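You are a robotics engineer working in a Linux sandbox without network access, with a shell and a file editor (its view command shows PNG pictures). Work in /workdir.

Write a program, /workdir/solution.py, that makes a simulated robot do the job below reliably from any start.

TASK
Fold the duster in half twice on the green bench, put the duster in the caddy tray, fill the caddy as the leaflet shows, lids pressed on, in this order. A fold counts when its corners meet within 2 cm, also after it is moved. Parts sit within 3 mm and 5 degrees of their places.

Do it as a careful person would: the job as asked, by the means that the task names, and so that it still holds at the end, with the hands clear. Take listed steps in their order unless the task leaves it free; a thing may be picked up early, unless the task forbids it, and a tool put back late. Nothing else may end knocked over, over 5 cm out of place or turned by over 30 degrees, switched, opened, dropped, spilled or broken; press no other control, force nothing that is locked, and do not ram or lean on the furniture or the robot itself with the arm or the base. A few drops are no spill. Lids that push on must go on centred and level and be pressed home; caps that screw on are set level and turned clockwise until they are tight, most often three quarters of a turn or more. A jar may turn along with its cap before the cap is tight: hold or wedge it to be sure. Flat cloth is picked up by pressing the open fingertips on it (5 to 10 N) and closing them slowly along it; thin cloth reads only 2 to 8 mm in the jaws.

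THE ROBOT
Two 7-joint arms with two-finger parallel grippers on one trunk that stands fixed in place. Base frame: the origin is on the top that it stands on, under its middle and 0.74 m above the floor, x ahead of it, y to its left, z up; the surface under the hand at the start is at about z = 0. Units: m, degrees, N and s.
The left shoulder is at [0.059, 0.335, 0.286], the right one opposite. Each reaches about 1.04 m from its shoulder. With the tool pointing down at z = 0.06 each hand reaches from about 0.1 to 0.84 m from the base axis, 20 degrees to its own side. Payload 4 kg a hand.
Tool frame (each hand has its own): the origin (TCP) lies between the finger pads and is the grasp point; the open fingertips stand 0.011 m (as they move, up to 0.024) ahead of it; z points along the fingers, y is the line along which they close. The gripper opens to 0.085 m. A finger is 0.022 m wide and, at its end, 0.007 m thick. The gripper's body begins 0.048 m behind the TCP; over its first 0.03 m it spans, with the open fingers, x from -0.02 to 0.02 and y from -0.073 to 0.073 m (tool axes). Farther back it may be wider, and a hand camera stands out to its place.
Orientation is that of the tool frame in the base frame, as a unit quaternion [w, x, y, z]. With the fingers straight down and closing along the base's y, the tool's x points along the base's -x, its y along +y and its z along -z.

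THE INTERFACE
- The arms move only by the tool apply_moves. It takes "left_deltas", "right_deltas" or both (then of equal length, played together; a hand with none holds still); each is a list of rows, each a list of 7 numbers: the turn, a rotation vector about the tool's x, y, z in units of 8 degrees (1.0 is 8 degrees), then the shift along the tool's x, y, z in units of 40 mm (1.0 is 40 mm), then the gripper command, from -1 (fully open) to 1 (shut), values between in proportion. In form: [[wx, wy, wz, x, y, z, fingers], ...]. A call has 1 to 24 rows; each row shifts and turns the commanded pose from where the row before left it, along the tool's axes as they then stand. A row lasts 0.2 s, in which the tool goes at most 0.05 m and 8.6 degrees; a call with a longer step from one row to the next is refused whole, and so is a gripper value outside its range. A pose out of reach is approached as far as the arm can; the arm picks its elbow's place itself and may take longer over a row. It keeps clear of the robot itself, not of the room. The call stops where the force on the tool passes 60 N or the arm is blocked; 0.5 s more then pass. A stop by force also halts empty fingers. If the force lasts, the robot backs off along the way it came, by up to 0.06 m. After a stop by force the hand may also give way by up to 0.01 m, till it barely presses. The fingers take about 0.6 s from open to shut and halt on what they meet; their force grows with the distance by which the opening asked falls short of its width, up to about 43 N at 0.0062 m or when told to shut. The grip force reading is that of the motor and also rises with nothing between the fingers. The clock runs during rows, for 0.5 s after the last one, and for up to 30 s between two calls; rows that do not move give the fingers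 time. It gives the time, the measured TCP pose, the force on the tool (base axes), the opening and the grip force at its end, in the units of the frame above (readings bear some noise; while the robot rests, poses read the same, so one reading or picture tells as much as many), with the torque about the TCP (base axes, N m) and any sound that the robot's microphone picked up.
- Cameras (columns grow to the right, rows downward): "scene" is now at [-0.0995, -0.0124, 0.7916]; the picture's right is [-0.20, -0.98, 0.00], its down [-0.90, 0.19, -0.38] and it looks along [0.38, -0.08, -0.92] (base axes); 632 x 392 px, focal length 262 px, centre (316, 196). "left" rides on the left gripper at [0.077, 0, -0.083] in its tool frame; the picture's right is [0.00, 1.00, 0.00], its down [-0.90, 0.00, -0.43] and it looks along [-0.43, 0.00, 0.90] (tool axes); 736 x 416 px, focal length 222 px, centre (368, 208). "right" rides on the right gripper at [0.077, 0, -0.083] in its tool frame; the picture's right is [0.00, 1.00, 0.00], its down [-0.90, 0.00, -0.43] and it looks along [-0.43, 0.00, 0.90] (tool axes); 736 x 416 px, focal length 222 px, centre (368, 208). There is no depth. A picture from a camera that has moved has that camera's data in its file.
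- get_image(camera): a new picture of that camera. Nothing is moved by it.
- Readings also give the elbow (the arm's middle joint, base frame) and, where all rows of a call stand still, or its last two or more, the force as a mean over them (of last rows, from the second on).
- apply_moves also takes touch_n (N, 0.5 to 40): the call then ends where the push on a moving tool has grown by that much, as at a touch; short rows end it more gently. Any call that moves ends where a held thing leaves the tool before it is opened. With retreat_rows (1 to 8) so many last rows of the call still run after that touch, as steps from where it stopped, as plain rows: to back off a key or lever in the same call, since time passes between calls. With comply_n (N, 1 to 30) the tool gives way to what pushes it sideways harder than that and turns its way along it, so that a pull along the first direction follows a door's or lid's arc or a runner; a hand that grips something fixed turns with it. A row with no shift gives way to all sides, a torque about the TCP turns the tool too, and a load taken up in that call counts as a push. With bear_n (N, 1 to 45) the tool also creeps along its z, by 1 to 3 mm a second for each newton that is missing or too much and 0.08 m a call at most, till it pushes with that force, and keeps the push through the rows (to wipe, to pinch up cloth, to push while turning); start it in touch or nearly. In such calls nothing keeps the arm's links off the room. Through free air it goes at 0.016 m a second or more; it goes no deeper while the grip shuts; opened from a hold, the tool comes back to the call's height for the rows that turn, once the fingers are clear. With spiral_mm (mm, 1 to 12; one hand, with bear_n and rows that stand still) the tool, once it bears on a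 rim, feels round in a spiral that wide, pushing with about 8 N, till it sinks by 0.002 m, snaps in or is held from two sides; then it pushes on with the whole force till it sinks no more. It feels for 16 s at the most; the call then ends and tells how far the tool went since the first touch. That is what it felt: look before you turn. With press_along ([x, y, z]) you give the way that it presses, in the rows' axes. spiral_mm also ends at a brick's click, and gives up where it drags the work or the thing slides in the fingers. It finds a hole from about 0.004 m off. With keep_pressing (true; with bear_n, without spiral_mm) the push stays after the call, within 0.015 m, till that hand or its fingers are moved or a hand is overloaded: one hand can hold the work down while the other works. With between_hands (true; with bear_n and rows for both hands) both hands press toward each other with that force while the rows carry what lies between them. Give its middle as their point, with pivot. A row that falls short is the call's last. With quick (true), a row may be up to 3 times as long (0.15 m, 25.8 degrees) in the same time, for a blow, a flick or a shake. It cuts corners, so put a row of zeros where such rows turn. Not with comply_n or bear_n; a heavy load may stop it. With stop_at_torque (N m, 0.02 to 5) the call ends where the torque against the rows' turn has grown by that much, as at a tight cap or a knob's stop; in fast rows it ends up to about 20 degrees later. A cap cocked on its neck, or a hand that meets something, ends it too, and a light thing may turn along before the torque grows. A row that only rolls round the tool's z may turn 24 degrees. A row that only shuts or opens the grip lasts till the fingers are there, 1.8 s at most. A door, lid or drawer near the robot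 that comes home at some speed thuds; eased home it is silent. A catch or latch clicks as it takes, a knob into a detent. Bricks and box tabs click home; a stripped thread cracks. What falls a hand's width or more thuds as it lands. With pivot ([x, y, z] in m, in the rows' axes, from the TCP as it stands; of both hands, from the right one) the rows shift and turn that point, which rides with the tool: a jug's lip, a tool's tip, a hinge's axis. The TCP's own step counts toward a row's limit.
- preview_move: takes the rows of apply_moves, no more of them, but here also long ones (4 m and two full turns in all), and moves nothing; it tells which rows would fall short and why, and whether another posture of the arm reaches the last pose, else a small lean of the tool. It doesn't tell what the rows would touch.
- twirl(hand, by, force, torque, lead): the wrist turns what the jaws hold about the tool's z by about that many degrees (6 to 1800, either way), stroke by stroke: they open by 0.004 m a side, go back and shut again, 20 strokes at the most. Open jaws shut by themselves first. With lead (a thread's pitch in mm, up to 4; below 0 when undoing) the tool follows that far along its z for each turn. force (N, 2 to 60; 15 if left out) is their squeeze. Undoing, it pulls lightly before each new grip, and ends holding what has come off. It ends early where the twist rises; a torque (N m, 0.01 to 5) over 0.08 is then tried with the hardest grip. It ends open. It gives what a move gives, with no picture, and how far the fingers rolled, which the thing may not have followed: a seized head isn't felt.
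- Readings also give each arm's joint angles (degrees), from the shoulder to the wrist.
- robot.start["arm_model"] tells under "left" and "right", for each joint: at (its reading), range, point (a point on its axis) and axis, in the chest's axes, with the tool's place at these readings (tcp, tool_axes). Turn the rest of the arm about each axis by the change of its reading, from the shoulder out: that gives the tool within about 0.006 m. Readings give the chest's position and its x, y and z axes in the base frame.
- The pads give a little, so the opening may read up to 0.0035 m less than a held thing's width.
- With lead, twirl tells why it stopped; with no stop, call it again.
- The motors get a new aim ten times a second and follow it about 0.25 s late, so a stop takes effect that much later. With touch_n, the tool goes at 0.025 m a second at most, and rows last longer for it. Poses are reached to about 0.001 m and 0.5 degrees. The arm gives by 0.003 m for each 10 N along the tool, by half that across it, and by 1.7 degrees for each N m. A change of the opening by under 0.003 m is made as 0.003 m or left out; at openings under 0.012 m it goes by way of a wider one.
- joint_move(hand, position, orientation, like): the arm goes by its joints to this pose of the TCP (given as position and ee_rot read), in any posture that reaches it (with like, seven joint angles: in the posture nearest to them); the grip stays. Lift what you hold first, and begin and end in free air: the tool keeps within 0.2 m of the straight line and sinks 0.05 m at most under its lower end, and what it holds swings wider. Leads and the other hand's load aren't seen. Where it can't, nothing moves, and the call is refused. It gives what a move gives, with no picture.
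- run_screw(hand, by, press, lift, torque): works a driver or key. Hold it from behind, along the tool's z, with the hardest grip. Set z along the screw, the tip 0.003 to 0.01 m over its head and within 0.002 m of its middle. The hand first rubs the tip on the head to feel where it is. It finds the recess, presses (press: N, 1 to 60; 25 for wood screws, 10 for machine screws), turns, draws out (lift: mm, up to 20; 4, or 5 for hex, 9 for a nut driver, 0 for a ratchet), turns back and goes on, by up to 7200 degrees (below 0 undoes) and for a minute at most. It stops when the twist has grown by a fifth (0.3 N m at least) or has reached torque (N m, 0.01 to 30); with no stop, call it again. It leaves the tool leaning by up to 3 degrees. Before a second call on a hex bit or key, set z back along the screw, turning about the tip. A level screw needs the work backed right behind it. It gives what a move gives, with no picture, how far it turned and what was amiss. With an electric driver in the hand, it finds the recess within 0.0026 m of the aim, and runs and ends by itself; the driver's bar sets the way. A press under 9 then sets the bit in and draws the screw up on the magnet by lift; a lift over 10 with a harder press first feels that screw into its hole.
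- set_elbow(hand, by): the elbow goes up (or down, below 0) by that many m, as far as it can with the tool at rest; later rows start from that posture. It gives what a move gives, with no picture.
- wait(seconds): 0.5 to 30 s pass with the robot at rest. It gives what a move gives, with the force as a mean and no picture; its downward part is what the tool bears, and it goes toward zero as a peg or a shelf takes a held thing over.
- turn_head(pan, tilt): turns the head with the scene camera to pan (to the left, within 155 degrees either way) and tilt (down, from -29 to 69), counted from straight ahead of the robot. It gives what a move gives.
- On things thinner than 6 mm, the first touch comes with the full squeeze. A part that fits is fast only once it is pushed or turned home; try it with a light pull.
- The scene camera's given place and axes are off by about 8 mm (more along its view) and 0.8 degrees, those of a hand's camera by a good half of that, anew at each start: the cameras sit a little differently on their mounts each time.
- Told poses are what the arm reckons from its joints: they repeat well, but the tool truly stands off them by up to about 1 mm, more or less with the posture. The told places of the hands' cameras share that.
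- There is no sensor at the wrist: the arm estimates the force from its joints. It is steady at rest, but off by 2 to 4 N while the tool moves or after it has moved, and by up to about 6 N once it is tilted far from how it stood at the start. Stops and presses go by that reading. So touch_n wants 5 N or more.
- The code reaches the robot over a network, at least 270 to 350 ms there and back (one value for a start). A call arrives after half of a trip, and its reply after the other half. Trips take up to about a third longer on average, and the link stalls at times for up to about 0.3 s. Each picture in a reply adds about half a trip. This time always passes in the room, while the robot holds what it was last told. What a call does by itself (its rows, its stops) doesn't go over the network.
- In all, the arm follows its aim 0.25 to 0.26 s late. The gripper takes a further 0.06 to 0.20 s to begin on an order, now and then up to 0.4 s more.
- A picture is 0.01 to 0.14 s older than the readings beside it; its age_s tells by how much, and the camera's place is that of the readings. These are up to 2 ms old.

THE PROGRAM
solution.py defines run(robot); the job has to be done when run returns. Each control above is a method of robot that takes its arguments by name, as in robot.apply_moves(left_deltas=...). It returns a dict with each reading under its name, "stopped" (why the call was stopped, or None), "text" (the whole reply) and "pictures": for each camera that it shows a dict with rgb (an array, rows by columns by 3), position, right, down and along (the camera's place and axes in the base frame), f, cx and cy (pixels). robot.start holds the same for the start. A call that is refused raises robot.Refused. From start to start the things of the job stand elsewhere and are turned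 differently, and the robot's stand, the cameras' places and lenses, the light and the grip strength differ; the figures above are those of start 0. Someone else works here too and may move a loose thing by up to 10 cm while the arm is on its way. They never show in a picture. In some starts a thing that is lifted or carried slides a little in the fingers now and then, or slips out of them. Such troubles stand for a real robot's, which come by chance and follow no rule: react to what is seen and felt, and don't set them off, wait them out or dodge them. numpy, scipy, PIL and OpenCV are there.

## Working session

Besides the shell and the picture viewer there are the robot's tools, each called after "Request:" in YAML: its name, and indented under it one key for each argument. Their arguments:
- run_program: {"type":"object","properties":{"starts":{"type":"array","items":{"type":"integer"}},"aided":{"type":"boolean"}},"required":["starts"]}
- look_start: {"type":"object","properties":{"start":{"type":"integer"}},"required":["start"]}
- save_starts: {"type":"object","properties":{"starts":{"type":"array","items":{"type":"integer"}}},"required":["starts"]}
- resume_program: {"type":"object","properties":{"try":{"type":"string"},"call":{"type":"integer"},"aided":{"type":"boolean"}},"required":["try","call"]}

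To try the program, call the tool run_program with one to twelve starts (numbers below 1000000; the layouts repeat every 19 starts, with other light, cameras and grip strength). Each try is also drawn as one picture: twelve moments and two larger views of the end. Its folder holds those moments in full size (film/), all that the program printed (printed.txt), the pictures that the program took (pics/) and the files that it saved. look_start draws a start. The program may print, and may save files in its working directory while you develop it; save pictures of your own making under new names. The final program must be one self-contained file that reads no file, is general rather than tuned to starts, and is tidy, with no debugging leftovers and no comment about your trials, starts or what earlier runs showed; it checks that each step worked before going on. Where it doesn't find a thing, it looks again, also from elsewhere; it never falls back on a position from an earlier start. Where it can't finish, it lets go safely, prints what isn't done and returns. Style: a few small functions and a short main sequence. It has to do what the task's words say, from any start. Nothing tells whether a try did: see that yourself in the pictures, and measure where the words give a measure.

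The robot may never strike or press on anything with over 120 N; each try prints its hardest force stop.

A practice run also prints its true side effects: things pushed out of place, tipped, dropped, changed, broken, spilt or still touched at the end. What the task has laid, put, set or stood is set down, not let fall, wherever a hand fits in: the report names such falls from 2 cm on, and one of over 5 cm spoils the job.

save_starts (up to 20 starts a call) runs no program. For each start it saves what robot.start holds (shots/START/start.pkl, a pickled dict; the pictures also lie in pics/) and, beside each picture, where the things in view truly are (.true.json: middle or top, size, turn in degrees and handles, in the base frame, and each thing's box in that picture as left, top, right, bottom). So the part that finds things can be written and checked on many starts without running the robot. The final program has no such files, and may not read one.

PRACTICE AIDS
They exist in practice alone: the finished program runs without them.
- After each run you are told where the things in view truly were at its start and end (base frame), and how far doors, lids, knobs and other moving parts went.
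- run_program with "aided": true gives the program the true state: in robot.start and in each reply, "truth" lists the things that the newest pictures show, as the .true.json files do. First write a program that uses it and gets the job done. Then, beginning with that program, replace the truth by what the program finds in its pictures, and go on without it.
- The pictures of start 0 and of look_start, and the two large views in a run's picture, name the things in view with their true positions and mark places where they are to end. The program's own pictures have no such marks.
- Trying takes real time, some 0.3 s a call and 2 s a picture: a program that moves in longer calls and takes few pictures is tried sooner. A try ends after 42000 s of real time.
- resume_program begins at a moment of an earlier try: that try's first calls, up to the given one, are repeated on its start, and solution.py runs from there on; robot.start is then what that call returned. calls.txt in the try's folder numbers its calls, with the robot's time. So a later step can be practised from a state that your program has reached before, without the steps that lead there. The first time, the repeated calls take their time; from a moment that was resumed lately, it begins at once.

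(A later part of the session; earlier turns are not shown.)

Request:
run_program:
  starts: [335,354,341,360,324,339,326,323,328,338]
  aided: true

```text
start 335: the program ran to its end; ended at 798 s after 377 calls; force stops 0; side effects: none; picture: runs/039_start335/film.png
truly, at the start (base frame, m): duster middle [0.398, 0.289, 0.018], its own corners [[0.33, 0.22, 0.01], [0.308, 0.315, 0.005], [0.453, 0.268, 0.025], [0.455, 0.212, 0.001]], 21% lying open; green bench top [0.375, -0.185, 0.0], turned 90.0 degrees; caddy tray top [0.415, -0.128, 0.018], turned 90.0 degrees; small oil bottle middle [0.221, -0.546, 0.015], turned 180.0 degrees; small cleaner bottle middle [0.499, -0.549, 0.015], turned -180.0 degrees; small cream bottle middle [0.346, -0.538, 0.015], turned 178.0 degrees; polish tin middle [0.25, -0.06, 0.026], turned -90.0 degrees; polish tin middle [0.25, -0.145, 0.026], turned -90.0 degrees; shine brush middle [0.237, -0.427, 0.028], turned -90.0 degrees; polish knob middle [0.409, -0.53, 0.014], turned 6.0 degrees; polish lid middle [0.218, -0.314, 0.017], turned 170.0 degrees; polish lid middle [0.219, -0.219, 0.017], turned 100.0 degrees; care caddy middle [0.415, -0.207, 0.026], turned -90.0 degrees; caddy board middle [0.365, -0.255, 0.006], turned -90.0 degrees; caddy leaflet middle [0.649, -0.196, 0.133], turned -88.0 degrees
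truly, at the end (base frame, m): duster middle [0.398, 0.289, 0.018], its own corners [[0.33, 0.22, 0.01], [0.308, 0.315, 0.005], [0.453, 0.268, 0.025], [0.455, 0.212, 0.001]], 21% lying open; green bench top [0.375, -0.185, 0.0], turned 90.0 degrees; caddy tray top [0.415, -0.128, 0.018], turned 90.0 degrees; small oil bottle middle [0.485, -0.263, 0.059], turned -119.0 degrees; small cleaner bottle middle [0.486, -0.311, 0.059], turned 119.0 degrees; small cream bottle middle [0.486, -0.358, 0.059], turned 39.0 degrees; polish tin middle [0.42, -0.271, 0.032], turned -55.0 degrees; polish tin middle [0.419, -0.348, 0.032], turned -90.0 degrees; shine brush middle [0.35, -0.285, 0.034], turned -90.0 degrees; polish knob middle [0.35, -0.36, 0.041], turned -27.0 degrees; polish lid middle [0.42, -0.271, 0.042], turned 163.0 degrees; polish lid middle [0.419, -0.348, 0.042], turned 111.0 degrees; caddy board middle [0.365, -0.255, 0.006], turned -90.0 degrees; care caddy middle [0.415, -0.207, 0.026], turned -90.0 degrees; leather coin purse middle [0.405, 0.496, 0.008], turned -4.0 degrees; caddy leaflet middle [0.649, -0.196, 0.133], turned -88.0 degrees
truly, parts that move: brown mailer right inner wall turns from 90 (shut) to 0 (open) degrees: 0 at the start, 0 to 0 on the way, 0 at the end
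oil bottle: stopped in row 9 (right hand): the held thing left the tool; the commanded pose is now the measured one; trying again
The duster lies folded in the tray and the caddy is filled.

start 354: the program ran to its end; ended at 728 s after 328 calls; force stops 0; side effects: none; picture: runs/039_start354/film.png
truly, at the start (base frame, m): duster middle [0.398, 0.289, 0.018], its own corners [[0.33, 0.22, 0.01], [0.308, 0.315, 0.005], [0.453, 0.268, 0.025], [0.455, 0.212, 0.001]], 21% lying open; green bench top [0.375, -0.185, 0.0], turned 90.0 degrees; caddy tray top [0.415, -0.128, 0.018], turned 90.0 degrees; small oil bottle middle [0.221, -0.546, 0.015], turned 180.0 degrees; small cleaner bottle middle [0.499, -0.549, 0.015], turned -180.0 degrees; small cream bottle middle [0.346, -0.538, 0.015], turned 178.0 degrees; polish tin middle [0.25, -0.06, 0.026], turned -90.0 degrees; polish tin middle [0.25, -0.145, 0.026], turned -90.0 degrees; shine brush middle [0.237, -0.427, 0.028], turned -90.0 degrees; polish knob middle [0.409, -0.53, 0.014], turned 6.0 degrees; polish lid middle [0.218, -0.314, 0.017], turned 170.0 degrees; polish lid middle [0.219, -0.219, 0.017], turned 100.0 degrees; care caddy middle [0.415, -0.207, 0.026], turned -90.0 degrees; caddy board middle [0.365, -0.255, 0.006], turned -90.0 degrees; caddy leaflet middle [0.649, -0.196, 0.133], turned -88.0 degrees
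truly, at the end (base frame, m): duster middle [0.398, 0.289, 0.018], its own corners [[0.33, 0.22, 0.01], [0.308, 0.315, 0.005], [0.453, 0.268, 0.025], [0.455, 0.212, 0.001]], 21% lying open; green bench top [0.375, -0.185, 0.0], turned 90.0 degrees; caddy tray top [0.415, -0.128, 0.018], turned 90.0 degrees; small oil bottle middle [0.485, -0.262, 0.059], turned 84.0 degrees; small cleaner bottle middle [0.485, -0.309, 0.059], turned 147.0 degrees; small cream bottle middle [0.485, -0.358, 0.059], turned 39.0 degrees; polish tin middle [0.419, -0.27, 0.032], turned -48.0 degrees; polish tin middle [0.418, -0.348, 0.032], turned -89.0 degrees; shine brush middle [0.35, -0.285, 0.034], turned -90.0 degrees; polish knob middle [0.349, -0.358, 0.041], turned -26.0 degrees; polish lid middle [0.419, -0.27, 0.042], turned 173.0 degrees; polish lid middle [0.418, -0.348, 0.042], turned 102.0 degrees; caddy board middle [0.365, -0.255, 0.006], turned -90.0 degrees; care caddy middle [0.415, -0.207, 0.026], turned -90.0 degrees; leather coin purse middle [0.405, 0.496, 0.008], turned -4.0 degrees; caddy leaflet middle [0.649, -0.196, 0.133], turned -88.0 degrees
truly, parts that move: brown mailer right inner wall turns from 90 (shut) to 0 (open) degrees: 0 at the start, 0 to 0 on the way, 0 at the end
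black tin: the black tin is not where it should be; trying again
The duster lies folded in the tray and the caddy is filled.

start 341: the program ran to its end; ended at 512 s after 239 calls; force stops 0; side effects: none; picture: runs/039_start341/film.png
truly, at the start (base frame, m): duster middle [0.341, 0.354, 0.02], its own corners [[0.29, 0.325, 0.001], [0.259, 0.388, 0.008], [0.353, 0.327, 0.05], [0.395, 0.26, 0.001]], 20% lying open; green bench top [0.375, -0.135, 0.0], turned 90.0 degrees; caddy tray top [0.415, -0.078, 0.018], turned 90.0 degrees; small oil bottle middle [0.391, -0.481, 0.015], turned 0.0 degrees; small cleaner bottle middle [0.509, -0.429, 0.053], turned -2.0 degrees; small cream bottle middle [0.413, -0.37, 0.053], turned 23.0 degrees; polish tin middle [0.219, -0.016, 0.026], turned 172.0 degrees; polish tin middle [0.211, -0.095, 0.026], turned 57.0 degrees; shine brush middle [0.2, -0.347, 0.027], turned -177.0 degrees; polish knob middle [0.297, -0.395, 0.035], turned -90.0 degrees; polish lid middle [0.25, -0.267, 0.017], turned 90.0 degrees; polish lid middle [0.207, -0.188, 0.017], turned 166.0 degrees; caddy leaflet middle [0.671, -0.203, 0.133], turned -87.0 degrees; care caddy middle [0.415, -0.157, 0.026], turned -90.0 degrees; caddy board middle [0.365, -0.205, 0.006], turned -90.0 degrees
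truly, at the end (base frame, m): duster middle [0.341, 0.354, 0.02], its own corners [[0.29, 0.325, 0.001], [0.259, 0.388, 0.008], [0.353, 0.327, 0.05], [0.395, 0.26, 0.001]], 20% lying open; green bench top [0.375, -0.135, 0.0], turned 90.0 degrees; caddy tray top [0.415, -0.078, 0.018], turned 90.0 degrees; small oil bottle middle [0.485, -0.212, 0.059], turned -57.0 degrees; small cleaner bottle middle [0.485, -0.259, 0.059], turned 41.0 degrees; small cream bottle middle [0.485, -0.307, 0.059], turned 37.0 degrees; polish tin middle [0.419, -0.22, 0.032], turned 164.0 degrees; polish tin middle [0.418, -0.299, 0.032], turned 47.0 degrees; shine brush middle [0.349, -0.236, 0.034], turned -90.0 degrees; polish knob middle [0.35, -0.309, 0.041], turned -86.0 degrees; polish lid middle [0.419, -0.22, 0.042], turned 98.0 degrees; polish lid middle [0.418, -0.299, 0.042], turned 172.0 degrees; caddy board middle [0.365, -0.205, 0.006], turned -90.0 degrees; care caddy middle [0.415, -0.157, 0.026], turned -90.0 degrees; leather coin purse middle [0.405, 0.546, 0.008], turned -4.0 degrees; caddy leaflet middle [0.671, -0.203, 0.133], turned -87.0 degrees
brown lid: the brown lid is not where it should be; trying again
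The duster lies folded in the tray and the caddy is filled.

start 360: the program ran to its end; ended at 534 s after 235 calls; force stops 0; side effects: none; picture: runs/039_start360/film.png
truly, at the start (base frame, m): duster middle [0.341, 0.354, 0.02], its own corners [[0.29, 0.325, 0.001], [0.259, 0.388, 0.008], [0.353, 0.327, 0.05], [0.395, 0.26, 0.001]], 20% lying open; green bench top [0.375, -0.135, 0.0], turned 90.0 degrees; caddy tray top [0.415, -0.078, 0.018], turned 90.0 degrees; small oil bottle middle [0.391, -0.481, 0.015], turned 0.0 degrees; small cleaner bottle middle [0.509, -0.429, 0.053], turned -2.0 degrees; small cream bottle middle [0.413, -0.37, 0.053], turned 23.0 degrees; polish tin middle [0.219, -0.016, 0.026], turned 172.0 degrees; polish tin middle [0.211, -0.095, 0.026], turned 57.0 degrees; shine brush middle [0.2, -0.347, 0.027], turned -177.0 degrees; polish knob middle [0.297, -0.395, 0.035], turned -90.0 degrees; polish lid middle [0.25, -0.267, 0.017], turned 90.0 degrees; polish lid middle [0.207, -0.188, 0.017], turned 166.0 degrees; care caddy middle [0.415, -0.157, 0.026], turned -90.0 degrees; caddy board middle [0.365, -0.205, 0.006], turned -90.0 degrees; caddy leaflet middle [0.671, -0.203, 0.133], turned -87.0 degrees
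truly, at the end (base frame, m): duster middle [0.341, 0.354, 0.02], its own corners [[0.29, 0.325, 0.001], [0.259, 0.388, 0.008], [0.353, 0.327, 0.05], [0.395, 0.26, 0.001]], 20% lying open; green bench top [0.375, -0.135, 0.0], turned 90.0 degrees; caddy tray top [0.408, -0.08, 0.018], turned 90.0 degrees; small oil bottle middle [0.478, -0.215, 0.059], turned -57.0 degrees; small cleaner bottle middle [0.477, -0.263, 0.059], turned 43.0 degrees; small cream bottle middle [0.477, -0.31, 0.059], turned 30.0 degrees; polish tin middle [0.41, -0.224, 0.032], turned -174.0 degrees; polish tin middle [0.411, -0.302, 0.032], turned 60.0 degrees; shine brush middle [0.342, -0.236, 0.034], turned -89.0 degrees; polish knob middle [0.34, -0.311, 0.041], turned -95.0 degrees; polish lid middle [0.41, -0.224, 0.042], turned 105.0 degrees; polish lid middle [0.411, -0.302, 0.042], turned 152.0 degrees; caddy board middle [0.365, -0.205, 0.006], turned -90.0 degrees; care caddy middle [0.408, -0.159, 0.026], turned -90.0 degrees; leather coin purse middle [0.405, 0.546, 0.008], turned -4.0 degrees; caddy leaflet middle [0.671, -0.203, 0.133], turned -87.0 degrees
brown tin: the brown tin does not sit in its place; trying again
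The duster lies folded in the tray and the caddy is filled.

start 324: the program ran to its end; ended at 761 s after 275 calls; force stops 0; side effects: none; picture: runs/039_start324/film.png
truly, at the start (base frame, m): duster middle [0.391, 0.361, 0.022], its own corners [[0.322, 0.299, 0.005], [0.308, 0.387, 0.001], [0.439, 0.337, 0.025], [0.438, 0.268, 0.001]], 20% lying open; green bench top [0.325, -0.135, 0.0], turned 90.0 degrees; caddy tray top [0.365, -0.078, 0.018], turned 90.0 degrees; small oil bottle middle [0.414, -0.489, 0.015], turned 2.0 degrees; small cleaner bottle middle [0.264, -0.383, 0.053], turned -104.0 degrees; small cream bottle middle [0.31, -0.395, 0.053], turned -90.0 degrees; polish tin middle [0.184, 0.043, 0.021], turned -31.0 degrees; polish tin middle [0.175, -0.051, 0.026], turned -46.0 degrees; shine brush middle [0.185, -0.407, 0.028], turned -102.0 degrees; polish knob middle [0.26, -0.432, 0.035], turned 76.0 degrees; polish lid middle [0.192, -0.315, 0.017], turned -172.0 degrees; polish lid middle [0.178, -0.169, 0.017], turned -65.0 degrees; care caddy middle [0.365, -0.157, 0.026], turned -90.0 degrees; caddy board middle [0.315, -0.205, 0.006], turned -90.0 degrees; caddy leaflet middle [0.593, -0.259, 0.133], turned -90.0 degrees
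truly, at the end (base frame, m): duster middle [0.391, 0.361, 0.022], its own corners [[0.322, 0.299, 0.005], [0.308, 0.387, 0.001], [0.439, 0.337, 0.025], [0.438, 0.268, 0.001]], 20% lying open; green bench top [0.325, -0.135, 0.0], turned 90.0 degrees; caddy tray top [0.365, -0.078, 0.018], turned 90.0 degrees; small oil bottle middle [0.242, -0.711, 0.015], turned 60.0 degrees; small cleaner bottle middle [0.264, -0.383, 0.053], turned -104.0 degrees; small cream bottle middle [0.31, -0.395, 0.053], turned -90.0 degrees; polish tin middle [0.369, -0.219, 0.032], turned -34.0 degrees; polish tin middle [0.369, -0.298, 0.032], turned -32.0 degrees; shine brush middle [0.185, -0.407, 0.028], turned -102.0 degrees; polish knob middle [0.26, -0.432, 0.035], turned 76.0 degrees; polish lid middle [0.369, -0.219, 0.042], turned -169.0 degrees; polish lid middle [0.369, -0.298, 0.042], turned -59.0 degrees; caddy board middle [0.315, -0.205, 0.006], turned -90.0 degrees; care caddy middle [0.365, -0.157, 0.026], turned -90.0 degrees; caddy leaflet middle [0.593, -0.259, 0.133], turned -90.0 degrees; leather coin purse middle [0.355, 0.546, 0.008], turned -4.0 degrees
black tin: the black tin is not where it should be; trying again
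oil bottle: stopped in row 13 (right hand): the held thing left the tool; the commanded pose is now the measured one; trying again
oil bottle: no way to take the oil bottle; trying again
oil bottle: no way to take the oil bottle; trying again
oil bottle: no way to take the oil bottle; trying again
oil bottle: no way to take the oil bottle; trying again
Not done: fill the caddy (the oil bottle is not in its place).

start 339: the program ran to its end; ended at 939 s after 326 calls; force stops 0; side effects: none; picture: runs/039_start339/film.png
truly, at the start (base frame, m): duster middle [0.372, 0.397, 0.021], its own corners [[0.32, 0.367, 0.001], [0.292, 0.436, 0.003], [0.402, 0.368, 0.029], [0.413, 0.305, 0.001]], 20% lying open; green bench top [0.375, -0.085, 0.0], turned 90.0 degrees; caddy tray top [0.415, -0.028, 0.018], turned 90.0 degrees; small oil bottle middle [0.309, -0.325, 0.053], turned 101.0 degrees; small cleaner bottle middle [0.486, -0.442, 0.015], turned -179.0 degrees; small cream bottle middle [0.36, -0.345, 0.053], turned -90.0 degrees; polish tin middle [0.196, 0.053, 0.023], turned 125.0 degrees; polish tin middle [0.25, -0.045, 0.026], turned -90.0 degrees; shine brush middle [0.206, -0.399, 0.025], turned 26.0 degrees; polish knob middle [0.363, -0.438, 0.014], turned -10.0 degrees; polish lid middle [0.25, -0.217, 0.017], turned 90.0 degrees; polish lid middle [0.226, -0.139, 0.017], turned -116.0 degrees; care caddy middle [0.415, -0.107, 0.026], turned -90.0 degrees; caddy board middle [0.365, -0.155, 0.006], turned -90.0 degrees; caddy leaflet middle [0.663, -0.095, 0.133], turned -87.0 degrees; leather coin purse middle [0.405, 0.596, 0.008], turned -4.0 degrees
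truly, at the end (base frame, m): duster middle [0.372, 0.397, 0.021], its own corners [[0.32, 0.367, 0.001], [0.292, 0.436, 0.003], [0.402, 0.368, 0.029], [0.413, 0.305, 0.001]], 20% lying open; green bench top [0.375, -0.085, 0.0], turned 90.0 degrees; caddy tray top [0.415, -0.028, 0.018], turned 90.0 degrees; small oil bottle middle [0.486, -0.161, 0.059], turned 93.0 degrees; small cleaner bottle middle [0.455, -0.447, 0.015], turned -119.0 degrees; small cream bottle middle [0.36, -0.345, 0.053], turned -90.0 degrees; polish tin middle [0.418, -0.171, 0.032], turned 99.0 degrees; polish tin middle [0.419, -0.249, 0.032], turned -76.0 degrees; shine brush middle [0.206, -0.399, 0.025], turned 26.0 degrees; polish knob middle [0.363, -0.438, 0.014], turned -10.0 degrees; polish lid middle [0.418, -0.171, 0.042], turned 93.0 degrees; polish lid middle [0.419, -0.249, 0.042], turned -121.0 degrees; leather coin purse middle [0.405, 0.596, 0.008], turned -4.0 degrees; caddy board middle [0.365, -0.155, 0.006], turned -90.0 degrees; balm tin middle [0.275, 0.596, 0.008], turned -85.0 degrees; care caddy middle [0.415, -0.107, 0.026], turned -90.0 degrees
truly, parts that move: brown mailer right inner wall turns from 90 (shut) to 0 (open) degrees: 0 at the start, 0 to 0 on the way, 0 at the end
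Not done: fill the caddy (the cleaner bottle is not in its place).

start 326: the program ran to its end; ended at 505 s after 242 calls; force stops 0; side effects: none; picture: runs/039_start326/film.png
truly, at the start (base frame, m): duster middle [0.337, 0.361, 0.019], its own corners [[0.265, 0.293, 0.001], [0.25, 0.381, 0.011], [0.421, 0.375, 0.001], [0.403, 0.288, 0.001]], 23% lying open; green bench top [0.325, -0.135, 0.0], turned 90.0 degrees; caddy tray top [0.365, -0.078, 0.018], turned 90.0 degrees; small oil bottle middle [0.47, -0.489, 0.015], turned 2.0 degrees; small cleaner bottle middle [0.212, -0.481, 0.015], turned 0.0 degrees; small cream bottle middle [0.443, -0.368, 0.053], turned 72.0 degrees; polish tin middle [0.2, -0.01, 0.026], turned -90.0 degrees; polish tin middle [0.171, -0.096, 0.026], turned 12.0 degrees; shine brush middle [0.178, -0.351, 0.028], turned -77.0 degrees; polish knob middle [0.381, -0.396, 0.035], turned -117.0 degrees; polish lid middle [0.2, -0.267, 0.017], turned 90.0 degrees; polish lid middle [0.166, -0.17, 0.017], turned 173.0 degrees; caddy leaflet middle [0.616, -0.127, 0.133], turned -89.0 degrees; care caddy middle [0.365, -0.157, 0.026], turned -90.0 degrees; caddy board middle [0.315, -0.205, 0.006], turned -90.0 degrees
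truly, at the end (base frame, m): duster middle [0.337, 0.361, 0.019], its own corners [[0.265, 0.293, 0.001], [0.25, 0.381, 0.011], [0.421, 0.375, 0.001], [0.403, 0.288, 0.001]], 23% lying open; green bench top [0.325, -0.135, 0.0], turned 90.0 degrees; caddy tray top [0.365, -0.078, 0.018], turned 90.0 degrees; small oil bottle middle [0.435, -0.212, 0.059], turned 97.0 degrees; small cleaner bottle middle [0.435, -0.26, 0.059], turned 3.0 degrees; small cream bottle middle [0.436, -0.308, 0.059], turned 72.0 degrees; polish tin middle [0.367, -0.221, 0.032], turned -126.0 degrees; polish tin middle [0.368, -0.299, 0.032], turned 2.0 degrees; shine brush middle [0.3, -0.235, 0.034], turned -90.0 degrees; polish knob middle [0.3, -0.31, 0.041], turned -114.0 degrees; polish lid middle [0.367, -0.221, 0.042], turned 97.0 degrees; polish lid middle [0.368, -0.299, 0.042], turned 159.0 degrees; caddy board middle [0.315, -0.205, 0.006], turned -90.0 degrees; care caddy middle [0.366, -0.157, 0.026], turned -90.0 degrees; leather coin purse middle [0.355, 0.546, 0.008], turned -4.0 degrees; caddy leaflet middle [0.616, -0.127, 0.133], turned -89.0 degrees
The duster lies folded in the tray and the caddy is filled.

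start 323: the program ran to its end; ended at 768 s after 353 calls; force stops 0; side effects: none; picture: runs/039_start323/film.png
truly, at the start (base frame, m): duster middle [0.365, 0.42, 0.017], its own corners [[0.29, 0.347, 0.012], [0.268, 0.432, 0.014], [0.429, 0.43, 0.001], [0.409, 0.327, 0.001]], 25% lying open; green bench top [0.375, -0.085, 0.0], turned 90.0 degrees; caddy tray top [0.415, -0.028, 0.018], turned 90.0 degrees; small oil bottle middle [0.147, -0.386, 0.015], turned -90.0 degrees; small cleaner bottle middle [0.269, -0.431, 0.015], turned 180.0 degrees; small cream bottle middle [0.278, -0.203, 0.053], turned 119.0 degrees; polish tin middle [0.195, 0.052, 0.022], turned -177.0 degrees; polish tin middle [0.272, -0.048, 0.026], turned 83.0 degrees; shine brush middle [0.187, -0.301, 0.023], turned 127.0 degrees; polish knob middle [0.357, -0.447, 0.014], turned -37.0 degrees; polish lid middle [0.466, -0.357, 0.017], turned 21.0 degrees; polish lid middle [0.201, -0.122, 0.016], turned -10.0 degrees; care caddy middle [0.415, -0.107, 0.026], turned -90.0 degrees; caddy board middle [0.365, -0.155, 0.006], turned -90.0 degrees; caddy leaflet middle [0.664, -0.065, 0.133], turned -93.0 degrees
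truly, at the end (base frame, m): duster middle [0.365, 0.42, 0.017], its own corners [[0.29, 0.347, 0.012], [0.268, 0.432, 0.014], [0.429, 0.43, 0.001], [0.409, 0.327, 0.001]], 25% lying open; green bench top [0.375, -0.085, 0.0], turned 90.0 degrees; caddy tray top [0.415, -0.028, 0.018], turned 90.0 degrees; small oil bottle middle [0.486, -0.161, 0.059], turned -141.0 degrees; small cleaner bottle middle [0.486, -0.209, 0.059], turned 99.0 degrees; small cream bottle middle [0.486, -0.257, 0.059], turned 149.0 degrees; polish tin middle [0.419, -0.171, 0.032], turned -146.0 degrees; polish tin middle [0.418, -0.249, 0.032], turned 71.0 degrees; shine brush middle [0.35, -0.184, 0.034], turned 90.0 degrees; polish knob middle [0.349, -0.259, 0.041], turned 82.0 degrees; polish lid middle [0.419, -0.171, 0.042], turned 34.0 degrees; polish lid middle [0.418, -0.249, 0.042], turned -8.0 degrees; caddy board middle [0.365, -0.155, 0.006], turned -90.0 degrees; care caddy middle [0.416, -0.107, 0.026], turned -90.0 degrees; leather coin purse middle [0.405, 0.596, 0.008], turned -4.0 degrees; balm tin middle [0.275, 0.596, 0.008], turned -85.0 degrees
truly, parts that move: brown mailer right inner wall turns from 90 (shut) to 0 (open) degrees: 0 at the start, 0 to 0 on the way, 0 at the end
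brown lid: the brown lid is not where it should be; trying again
The duster lies folded in the tray and the caddy is filled.

start 328: the program ran to its end; ended at 732 s after 332 calls; force stops 0; side effects: none; picture: runs/039_start328/film.png
truly, at the start (base frame, m): duster middle [0.403, 0.285, 0.016], its own corners [[0.307, 0.26, 0.001], [0.335, 0.347, 0.01], [0.473, 0.258, 0.001], [0.415, 0.185, 0.001]], 25% lying open; green bench top [0.375, -0.185, 0.0], turned 90.0 degrees; caddy tray top [0.415, -0.128, 0.018], turned 90.0 degrees; small oil bottle middle [0.269, -0.388, 0.053], turned 101.0 degrees; small cleaner bottle middle [0.571, -0.509, 0.015], turned -112.0 degrees; small cream bottle middle [0.47, -0.549, 0.015], turned -179.0 degrees; polish tin middle [0.208, -0.05, 0.026], turned -23.0 degrees; polish tin middle [0.192, -0.128, 0.021], turned -96.0 degrees; shine brush middle [0.194, -0.45, 0.025], turned 162.0 degrees; polish knob middle [0.315, -0.553, 0.014], turned -170.0 degrees; polish lid middle [0.228, -0.31, 0.017], turned 36.0 degrees; polish lid middle [0.25, -0.231, 0.017], turned 90.0 degrees; caddy board middle [0.365, -0.255, 0.006], turned -90.0 degrees; care caddy middle [0.415, -0.207, 0.026], turned -90.0 degrees; caddy leaflet middle [0.666, -0.244, 0.133], turned -91.0 degrees
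truly, at the end (base frame, m): duster middle [0.403, 0.285, 0.016], its own corners [[0.307, 0.26, 0.001], [0.335, 0.347, 0.01], [0.473, 0.258, 0.001], [0.415, 0.185, 0.001]], 25% lying open; green bench top [0.375, -0.185, 0.0], turned 90.0 degrees; caddy tray top [0.415, -0.128, 0.018], turned 90.0 degrees; small oil bottle middle [0.486, -0.262, 0.059], turned 82.0 degrees; small cleaner bottle middle [0.485, -0.309, 0.059], turned -163.0 degrees; small cream bottle middle [0.485, -0.357, 0.059], turned 134.0 degrees; polish tin middle [0.419, -0.27, 0.032], turned -62.0 degrees; polish tin middle [0.419, -0.349, 0.032], turned -85.0 degrees; shine brush middle [0.35, -0.285, 0.034], turned 90.0 degrees; polish knob middle [0.35, -0.359, 0.041], turned 104.0 degrees; polish lid middle [0.419, -0.27, 0.042], turned 44.0 degrees; polish lid middle [0.419, -0.349, 0.042], turned 93.0 degrees; caddy board middle [0.365, -0.255, 0.006], turned -90.0 degrees; care caddy middle [0.416, -0.207, 0.026], turned -90.0 degrees; leather coin purse middle [0.405, 0.496, 0.008], turned -4.0 degrees; caddy leaflet middle [0.666, -0.244, 0.133], turned -91.0 degrees
truly, parts that move: brown mailer right inner wall turns from 90 (shut) to 0 (open) degrees: 0 at the start, 0 to 0 on the way, 0 at the end
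black tin: stopped in row 6 (right hand): the held thing left the tool; the commanded pose is now the measured one; trying again
The duster lies folded in the tray and the caddy is filled.

start 338: the program ran to its end; ended at 570 s after 270 calls; force stops 0; side effects: none; picture: runs/039_start338/film.png
truly, at the start (base frame, m): duster middle [0.378, 0.254, 0.018], its own corners [[0.296, 0.187, 0.016], [0.28, 0.258, 0.017], [0.452, 0.273, 0.001], [0.41, 0.158, 0.001]], 23% lying open; green bench top [0.375, -0.185, 0.0], turned 90.0 degrees; caddy tray top [0.415, -0.128, 0.018], turned 90.0 degrees; small oil bottle middle [0.379, -0.531, 0.015], turned 0.0 degrees; small cleaner bottle middle [0.29, -0.478, 0.053], turned 20.0 degrees; small cream bottle middle [0.436, -0.457, 0.053], turned -20.0 degrees; polish tin middle [0.234, -0.023, 0.026], turned 66.0 degrees; polish tin middle [0.25, -0.145, 0.026], turned -90.0 degrees; shine brush middle [0.19, -0.52, 0.014], turned 147.0 degrees; polish knob middle [0.138, -0.385, 0.014], turned -101.0 degrees; polish lid middle [0.192, -0.311, 0.013], turned -6.0 degrees; polish lid middle [0.25, -0.218, 0.017], turned -4.0 degrees; care caddy middle [0.415, -0.207, 0.026], turned -90.0 degrees; caddy board middle [0.365, -0.255, 0.006], turned -90.0 degrees; caddy leaflet middle [0.654, -0.172, 0.133], turned -89.0 degrees
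truly, at the end (base frame, m): duster middle [0.378, 0.254, 0.018], its own corners [[0.296, 0.187, 0.016], [0.28, 0.258, 0.017], [0.452, 0.273, 0.001], [0.41, 0.158, 0.001]], 23% lying open; green bench top [0.375, -0.185, 0.0], turned 90.0 degrees; caddy tray top [0.415, -0.128, 0.018], turned 90.0 degrees; small oil bottle middle [0.485, -0.262, 0.059], turned -177.0 degrees; small cleaner bottle middle [0.485, -0.309, 0.059], turned 20.0 degrees; small cream bottle middle [0.486, -0.357, 0.059], turned -35.0 degrees; polish tin middle [0.418, -0.271, 0.032], turned 64.0 degrees; polish tin middle [0.419, -0.349, 0.032], turned -91.0 degrees; shine brush middle [0.35, -0.285, 0.034], turned 90.0 degrees; polish knob middle [0.35, -0.36, 0.041], turned 32.0 degrees; polish lid middle [0.418, -0.271, 0.042], turned -6.0 degrees; polish lid middle [0.419, -0.349, 0.042], turned -4.0 degrees; caddy board middle [0.365, -0.255, 0.006], turned -90.0 degrees; care caddy middle [0.415, -0.207, 0.026], turned -90.0 degrees; leather coin purse middle [0.405, 0.496, 0.008], turned -4.0 degrees; balm tin middle [0.275, 0.496, 0.008], turned -85.0 degrees
truly, parts that move: brown mailer right inner wall turns from 90 (shut) to 0 (open) degrees: 0 at the start, 0 to 0 on the way, 0 at the end
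The duster lies folded in the tray and the caddy is filled.
```

```bash
cd /workdir; grep -A40 -m1 "cleaner bottle call" runs/039_start339/log.txt | cut -c1-200; echo; grep -B6 -A8 -m1 "TROUBLE stopped" runs/039_start324/log.txt | cut -c1-200; grep -h RSS runs/039*/log.txt | tr '\n' ' '
```

```text
[  440] cleaner bottle call 145 t 323.2 home False tilt 90 pitch [0, 0] swings 0
[  447]   look 148 q 0.6 d [0.2, 0.0, 0.0] ang 0.7 true-est [-0.6, 0.1, 0.0] tilt 90
[  453]   gripped -0.0008 21.1
[  458]   held 153 q 0.58 d [0.0, 0.0, 0.0] ang 0.0 true-est [-0.4, 0.5, 0.3] tilt 90
[  458]   inhand [0.58, 0.02, 0.15, 0.14, 0.11]
[  465]   touched True [-0.2, -0.8, -0.1] [-0.1, -0.8, 1.6]
[  469]   look 160 q 0.63 d [0.3, -0.4, 1.0] ang 3.4 true-est [-0.5, -0.2, -0.9] tilt 90
[  551] cleaner bottle call 160 t 356.4 home False tilt 90 pitch [0, 0] swings 0
[  572]   look 163 q 0.56 d [-0.2, 0.1, 0.0] ang 0.1 true-est [-0.3, -0.3, 0.1] tilt 90
[  578]   gripped -0.0008 21.1
[  581]   held 168 q 0.58 d [0.0, 0.0, 0.0] ang 0.0 true-est [-0.2, -0.4, -0.5] tilt 90
[  581]   inhand [0.58, 0.02, 0.13, 0.15, 0.12]
[  587]   touched True [0.4, -0.2, 0.1] [-1.1, -0.6, 1.7]
[  591]   look 174 q 0.65 d [0.4, -0.2, 1.1] ang 3.4 true-est [-0.6, -0.4, -1.1] tilt 90
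[  625] cleaner bottle call 174 t 408.4 home False tilt 90 pitch [0, 0] swings 0
[  646]   look 177 q 0.57 d [-0.2, -0.2, 0.0] ang 0.2 true-est [-0.3, -0.2, 0.1] tilt 90
[  652]   gripped -0.0008 18.7
[  655]   held 182 q 0.57 d [0.0, 0.0, 0.0] ang 0.0 true-est [0.9, 0.1, -0.0] tilt 90
[  655]   inhand [0.57, 0.02, 0.17, 0.12, 0.11]
[  659]   touched True [0.3, -0.3, 0.1] [-1.8, 0.7, 2.6]
[  663]   look 187 q 0.65 d [1.1, -0.4, 0.9] ang 3.5 true-est [-0.2, -0.2, -0.9] tilt 90
[  698] cleaner bottle call 187 t 459.6 home False tilt 90 pitch [0, 0] swings 0
[  720]   look 190 q 0.59 d [0.0, 0.1, 0.0] ang 0.1 true-est [-0.2, -0.4, 0.1] tilt 90
[  726]   gripped -0.0008 20.8
[  729]   held 195 q 0.55 d [0.0, 0.0, 0.0] ang 0.0 true-est [-1.2, -0.3, 0.1] tilt 90
[  729]   inhand [0.55, 0.02, 0.1, 0.28, 0.12]
[  736]   touched True [-0.3, -0.3, -0.1] [-1.4, 0.5, 2.3]
[  741]   look 202 q 0.65 d [0.0, 0.1, 0.9] ang 3.5 true-est [-0.2, 0.3, -0.8] tilt 90
[  772] cleaner bottle call 202 t 512.4 home False tilt 90 pitch [0, 0] swings 0
[  794]   look 205 q 0.57 d [0.1, -0.0, 0.0] ang 0.2 true-est [-0.3, 0.3, 0.1] tilt 90
[  799]   gripped -0.0008 21.3
[  802]   held 210 q 0.54 d [0.0, 0.0, 0.0] ang 0.0 true-est [-0.5, 0.7, -0.3] tilt 90
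[  802]   inhand [0.54, 0.02, 0.1, 0.27, 0.12]
[  809]   touched True [0.3, 0.2, 0.0] [-0.8, -0.3, 2.0]
[  813]   look 217 q 0.66 d [0.7, 0.5, 0.7] ang 3.6 true-est [-0.8, -0.0, -0.7] tilt 90
[  851] cleaner bottle call 217 t 564.6 home False tilt 90 pitch [0, 0] swings 0
[  871]   look 220 q 0.55 d [-0.2, -0.2, 0.0] ang 0.2 true-est [-0.7, 0.1, 0.1] tilt 90
[  877]   gripped -0.0008 21.0
[  879]   held 225 q 0.58 d [0.0, 0.0, 0.0] ang 0.0 true-est [-0.4, -0.0, 0.1] tilt 90
[  879]   inhand [0.58, 0.02, 0.08, 0.26, 0.11]
[  887]   touched True [0.2, -0.5, 0.0] [-0.9, 0.1, 1.8]

[  580]   touched True [0.3, 0.1, 0.9] [-0.3, 1.1, 1.3]
[  585]   look 187 q 0.5 d [2.8, 1.4, -0.9] ang 1.1 true-est [-1.9, -0.2, 0.9] tilt 0
[  588] oil bottle call 187 t 480.7 home True tilt 0 pitch [0, 0] swings 0
[  593]   look 190 q 0.32 d [-1.4, -0.4, -0.0] ang 0.0 true-est [-0.5, 0.2, 0.0] tilt 0
[  599]   gripped -0.0004 24.0
[  603]   call 194 stopped in row 13 (right hand): the held thing left the tool; the commanded pose is now the measured one
[  603] TROUBLE stopped in row 13 (right hand): the held thing left the tool; the commanded pose is now the measured one
[  638]   caddy [1.2, -0.8, 1.4] [942.0, 1220.0]
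[  644]   survey 211 []
[  646] TROUBLE no way to take the oil bottle
[  675]   caddy [-0.5, 0.5, -0.2] [882.0, 1227.0]
[  684]   survey 225 []
[  685] TROUBLE no way to take the oil bottle
[  715]   caddy [-0.2, 0.3, 0.2] [866.0, 1219.0]
[  721]   survey 239 []
[  912] RSS 367 [  851] RSS 367 [  653] RSS 369 [  910] RSS 369 [  910] RSS 367 [  722] RSS 369 [ 1331] RSS 369 [  631] RSS 367 [  873] RSS 367 [  714] RSS 367 
```

```bash
cd /workdir && grep -h -B7 -A2 "TROUBLE the" runs/039*/log.txt | grep -v "caddy \[" | cut -c1-170 | head -70; grep -h SPIRAL runs/039*/log.txt; grep -h DONE runs/039*/log.txt
```

```text
[  360]   touched True [-0.1, -0.2, 2.3] [0.8, -0.5, 3.3]
[  365]   look 111 q 0.58 d [0.2, -0.0, 1.7] ang 0.2 true-est [-0.2, -0.4, 0.4] tilt 0
[  375]   lid press 20 [0.2, 0.3, 0.6] [-2.1, -2.4, 20.4]
[  379]   call 116 heard snap
[  379]   lid press 30 [0.8, 0.5, -0.7] [-3.8, -3.8, 30.6]
[  384] brown lid call 117 t 257.5 home True tilt 0 pitch [0, 0] swings 0
[  391]   look 120 q 0.0 d [0.1, -5.4, 0.0] ang 0.0 true-est [-67.9, 23.6, 0.1] tilt 0
[  391] TROUBLE the brown lid is not where it should be
[  423]   survey 134 []
--
[   81]   survey 19 []
[  104]   calibrate left [-0.2, -1.0, 0.0, -0.9, -0.8, -4.5, -3.3, 0.3, -0.2] [0.8, 0.74]
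[  188]   survey 41 []
[  190] black tin call 41 t 130.3 home True tilt 0 pitch [0, 0] swings 0
[  206]   look 44 q 0.02 d [-1.4, -0.2, 0.0] ang 0.0 true-est [23.5, -42.4, 0.5] tilt 0
[  206] TROUBLE the black tin is not where it should be
[  260]   survey 63 []
--
[  268]   touched True [-0.2, 0.1, 1.7] [0.2, -0.5, -0.1]
[  272]   look 80 q 0.67 d [-0.3, 0.3, 1.3] ang 1.2 true-est [-0.1, -0.2, 0.8] tilt 0
[  283]   lid press 20 [0.9, -0.1, 0.0] [-3.7, -1.3, 20.2]
[  287]   call 85 heard snap
[  287]   lid press 30 [1.3, -0.1, -1.2] [-4.7, -2.1, 29.6]
[  292] brown lid call 86 t 200.8 home True tilt 0 pitch [15, 15] swings 0
[  298]   look 89 q 0.01 d [0.9, 3.7, 0.0] ang 0.0 true-est [6.6, -33.6, 0.1] tilt 0
[  298] TROUBLE the brown lid is not where it should be
[  340]   survey 106 []
--
[   80]   survey 16 []
[  103]   calibrate left [0.5, 0.6, -0.1, -0.9, 1.1, -10.4, -1.7, -3.2, -5.7] [0.84, 0.81]
[  190]   survey 38 []
[  197] black tin call 38 t 100.1 home True tilt 0 pitch [0, 0] swings 0
[  210]   look 41 q 0.01 d [-1.9, -0.5, 0.0] ang 0.0 true-est [26.5, -17.6, 0.5] tilt 0
[  210] TROUBLE the black tin is not where it should be
[  256]   survey 57 []
--
[  248]   gripped -0.0007 38.7
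[  255]   held 59 q 0.26 d [0.0, 0.0, 0.0] ang 0.0 true-est [0.4, 0.7, 0.1] tilt 0
[  255]   inhand [0.26, 0.03, 0.08, 0.12, 0.14]
[  263]   touched True [-0.2, 0.5, 9.3] [1.0, 0.7, 0.5]
[  288]   SPIRAL [-9.4, -0.6, -0.1] [1.0, -8.4, 8.6]
[  293]   look 67 q 0.35 d [-7.6, -1.6, -1.1] ang 0.6 true-est [-1.3, 1.7, 1.6] tilt 0
[  293] TROUBLE the brown tin does not sit in its place
[  328]   survey 80 []
[  228]   SPIRAL [-1.4, -0.4, -0.1] [-0.3, 2.5, 0.0]
[  288]   SPIRAL [-9.4, -0.6, -0.1] [1.0, -8.4, 8.6]
[  420]   SPIRAL [-2.1, 1.1, 1.4] [-0.4, 1.1, 1.8]
[  675]   SPIRAL [-0.1, 3.4, 1.7] [0.8, 1.3, 1.2]
[  912] DONE 767 1/0 1/0 1/0 0/0 1/0 1/0 1/0 1/0 1/0 gap 176 [-51,527,-9]
[  653] DONE 504 1/0 2/0 1/0 2/0 1/0 1/0 0/0 1/0 1/0 gap 179 [-29,518,-7]
[  910] DONE 731 1/0 1/0 0/0 1/0 0/0 1/0 1/0 1/0 0/0 gap 181 [-13,492,-10]
[  910] DONE 798 2/0 2/0 1/0 2/0 1/0 1/0 1/0 1/0 1/0 gap 180 [-17,496,-8]
[  722] DONE 569 1/0 1/0 1/0 0/0 0/0 1/0 1/0 1/0 1/0 gap 179 [-37,461,-8]
[  631] DONE 511 1/0 2/0 0/0 1/0 0/0 1/0 1/0 1/0 1/0 gap 187 [-74,511,-6]
[  873] DONE 728 1/0 2/0 1/0 1/0 0/0 1/0 0/0 1/0 1/0 gap 180 [-17,496,-8]
[  714] DONE 533 1/0 2/0 1/0 1/0 1/0 1/0 1/0 1/0 2/0 gap 187 [-67,513,-6]
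```

View /workdir/runs/039_start324/film.png

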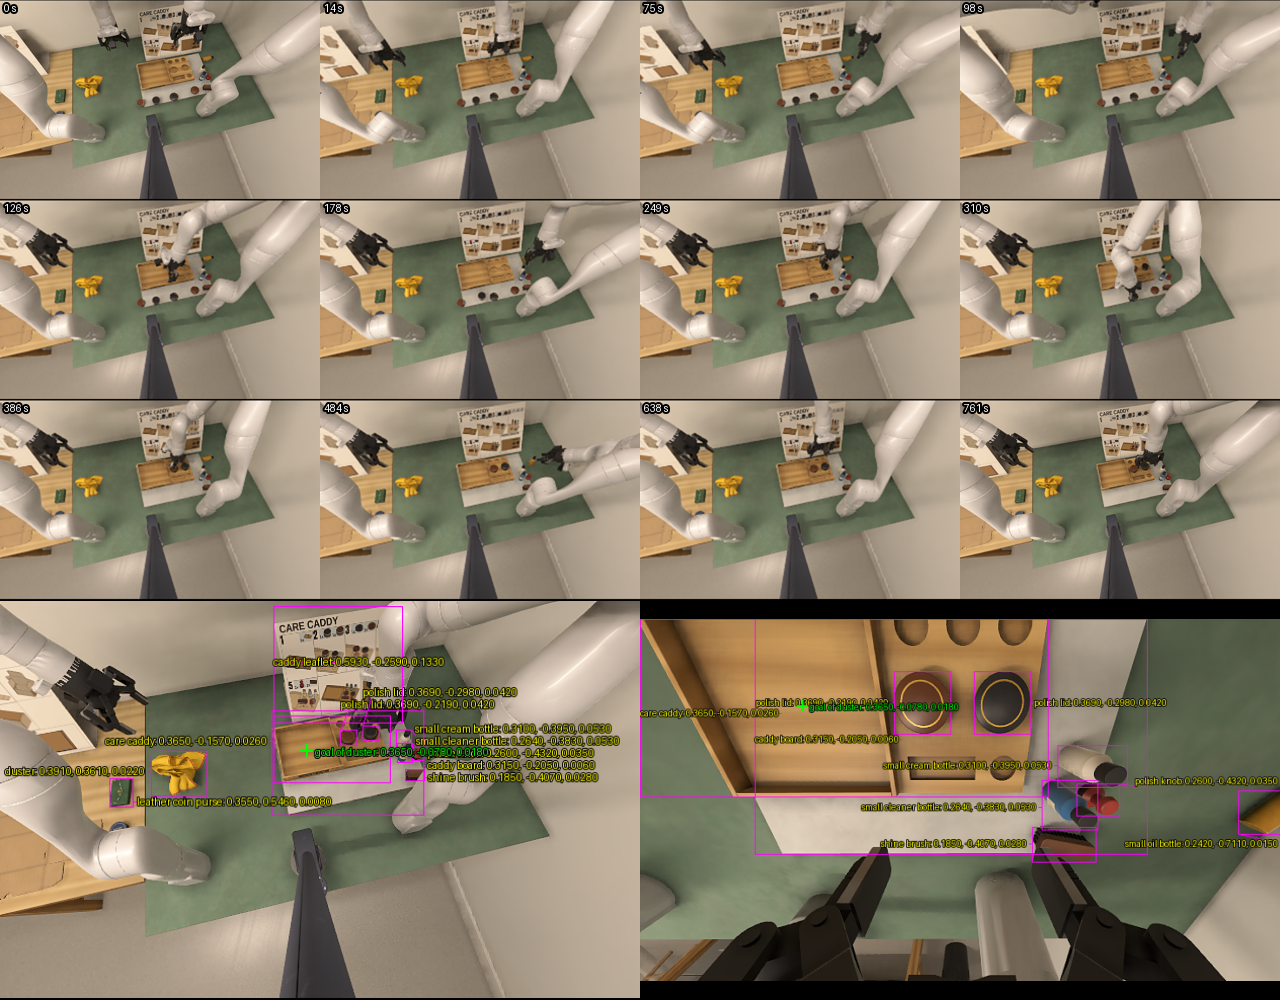

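```bash
cd /workdir && cat > /tmp/u.py <<'EOF'
import sys; sys.path.insert(0,'/workdir/dev')
from t_plan import *
def go(s,k,spot,tilt,yaw,extra=None):
    f,rig,c=setup(s); f.verbose=False; p=rig.parts[k]
    for q in rig.parts[:k]: q.frame=pose(c)@q.home
    if extra: p.holds=p.holds+extra
    p.frame=rested(rig,p,(c+[*spot,0])[None],Rotation.from_euler('ZXZ',[[yaw,tilt,0]],degrees=True))[0]; o=[len(picks_of(rig,p))]
    for j in range(6):
        t=time.time()
        try: move,way=plan_move(rig,p)
        except Trouble as e: o.append(f'FAIL {time.time()-t:.0f}s'); break
        pick,place=p.frame@move.grip,move.goal@move.grip
        o.append(f'{time.time()-t:.0f}s>{angle_between(move.goal[:3,2],Z):.0f} h{move.grip[2,3]*1000:.0f} p{angle_between(pick[:3,2],-Z):.0f}>{angle_between(place[:3,2],-Z):.0f} {(p.middle(move.goal)-c)[:2].round(2)}')
        rig.jaws({'right':move.opening}); rig.go('right',way); path=[pick,*carry_path(rig,move,pick),place,move.backed(place)]; p.frame=None
        rig.glide({'right':path}); p.frame=move.goal
        if move.homeward: break
    print(s,p.name,spot,yaw,*o,flush=True)
E=[(0.012,0.03,ALL_ROUND),(0.074,0.018,ALL_ROUND)]
if __name__=='__main__':
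  if sys.argv[1]=='a':
    for yaw in (60,150,240,330): go(1,4,(-.123,-.554),90,yaw,E)
    for d in (.015,.025,.035,.045,.06): go(1,4,(-.123,-.583+d),90,90,E)
  else:
    go(16,5,(.071,-.335),90,-179+90); go(16,5,(.071,-.335),90,-179-90); go(16,5,(.04,-.34),90,-119+90);go(16,5,(.04,-.34),90,-119-90)
EOF
(python3 /tmp/u.py a > /tmp/a.txt & python3 /tmp/u.py b > /tmp/b.txt; wait); cat /tmp/a.txt /tmp/b.txt | grep -v "^\[" | cut -c1-250; python3 - <<'EOF'
import sys; sys.path.insert(0,'/workdir/dev')
from rec import calls
import numpy as np
c=calls('/workdir/runs/039_start339')
for n,(name,kw,r) in enumerate(c):
    if name=='get_image' and n>140 and n<240:
        T=r['truth']; T=T['things'] if isinstance(T,dict) else T
        print(n,[(t['centre'],t['yaw']) for t in T if 'cleaner' in t['name']],end='; ')
EOF
```

```text
1 oil bottle (-0.123, -0.554) 60 5 FAIL 30s
1 oil bottle (-0.123, -0.554) 150 48 6s>0 h56 p45>45 [-0.14 -0.5 ] 4s>0 h56 p15>15 [ 0.07 -0.05]
1 oil bottle (-0.123, -0.554) 240 10 FAIL 52s
1 oil bottle (-0.123, -0.554) 330 29 25s>90 h8 p15>15 [-0.1 -0.4] 6s>0 h50 p30>60 [-0.06 -0.38] 3s>0 h56 p0>0 [ 0.07 -0.05]
1 oil bottle (-0.123, -0.568) 90 0 FAIL 5s
1 oil bottle (-0.123, -0.5579999999999999) 90 0 FAIL 5s
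1 oil bottle (-0.123, -0.5479999999999999) 90 2 9s>90 h74 p30>0 [-0.16 -0.5 ] 8s>0 h52 p30>60 [-0.2 -0.5] 4s>0 h56 p15>15 [ 0.07 -0.05]
1 oil bottle (-0.123, -0.5379999999999999) 90 2 9s>90 h74 p30>0 [-0.16 -0.5 ] 8s>0 h52 p30>60 [-0.2 -0.5] 4s>0 h56 p15>15 [ 0.07 -0.05]
1 oil bottle (-0.123, -0.5229999999999999) 90 52 19s>90 h44 p15>0 [-0.16 -0.5 ] 6s>0 h56 p45>45 [-0.18 -0.5 ] 2s>0 h56 p15>15 [ 0.07 -0.05]
16 cleaner bottle (0.071, -0.335) -89 64 3s>0 h52 p30>60 [ 0.12 -0.34] 2s>0 h56 p0>0 [ 0.07 -0.1 ]
16 cleaner bottle (0.071, -0.335) -269 64 2s>0 h52 p30>60 [ 0.04 -0.34] 1s>0 h56 p0>0 [ 0.07 -0.1 ]
16 cleaner bottle (0.04, -0.34) -29 67 3s>0 h52 p30>60 [ 0.06 -0.34] 1s>0 h56 p0>0 [ 0.07 -0.1 ]
16 cleaner bottle (0.04, -0.34) -209 67 3s>0 h56 p45>45 [ 0.02 -0.38] 1s>0 h56 p0>0 [ 0.07 -0.1 ]
145 [([0.486, -0.442, 0.015], -179.0)]; 148 [([0.486, -0.442, 0.015], -179.0)]; 153 [([0.495, -0.446, 0.03], -119.0)]; 160 [([0.495, -0.447, 0.015], -119.0)]; 163 [([0.495, -0.447, 0.015], -119.0)]; 168 [([0.455, -0.446, 0.029], -117.0)]; 174 [([0.455, -0.447, 0.015], -119.0)]; 177 [([0.455, -0.447, 0.015], -119.0)]; 182 [([0.456, -0.446, 0.03], -119.0)]; 187 [([0.456, -0.447, 0.015], -119.0)]; 190 [([0.456, -0.447, 0.015], -119.0)]; 195 [([0.455, -0.447, 0.03], -119.0)]; 202 [([0.455, -0.446, 0.015], -119.0)]; 205 [([0.455, -0.446, 0.015], -119.0)]; 210 [([0.455, -0.446, 0.029], -119.0)]; 217 [([0.455, -0.446, 0.015], -119.0)]; 220 [([0.455, -0.446, 0.015], -119.0)]; 225 [([0.455, -0.446, 0.03], -119.0)]; 232 [([0.455, -0.447, 0.015], -119.0)]; 235 [([0.455, -0.447, 0.015], -119.0)]; 
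```

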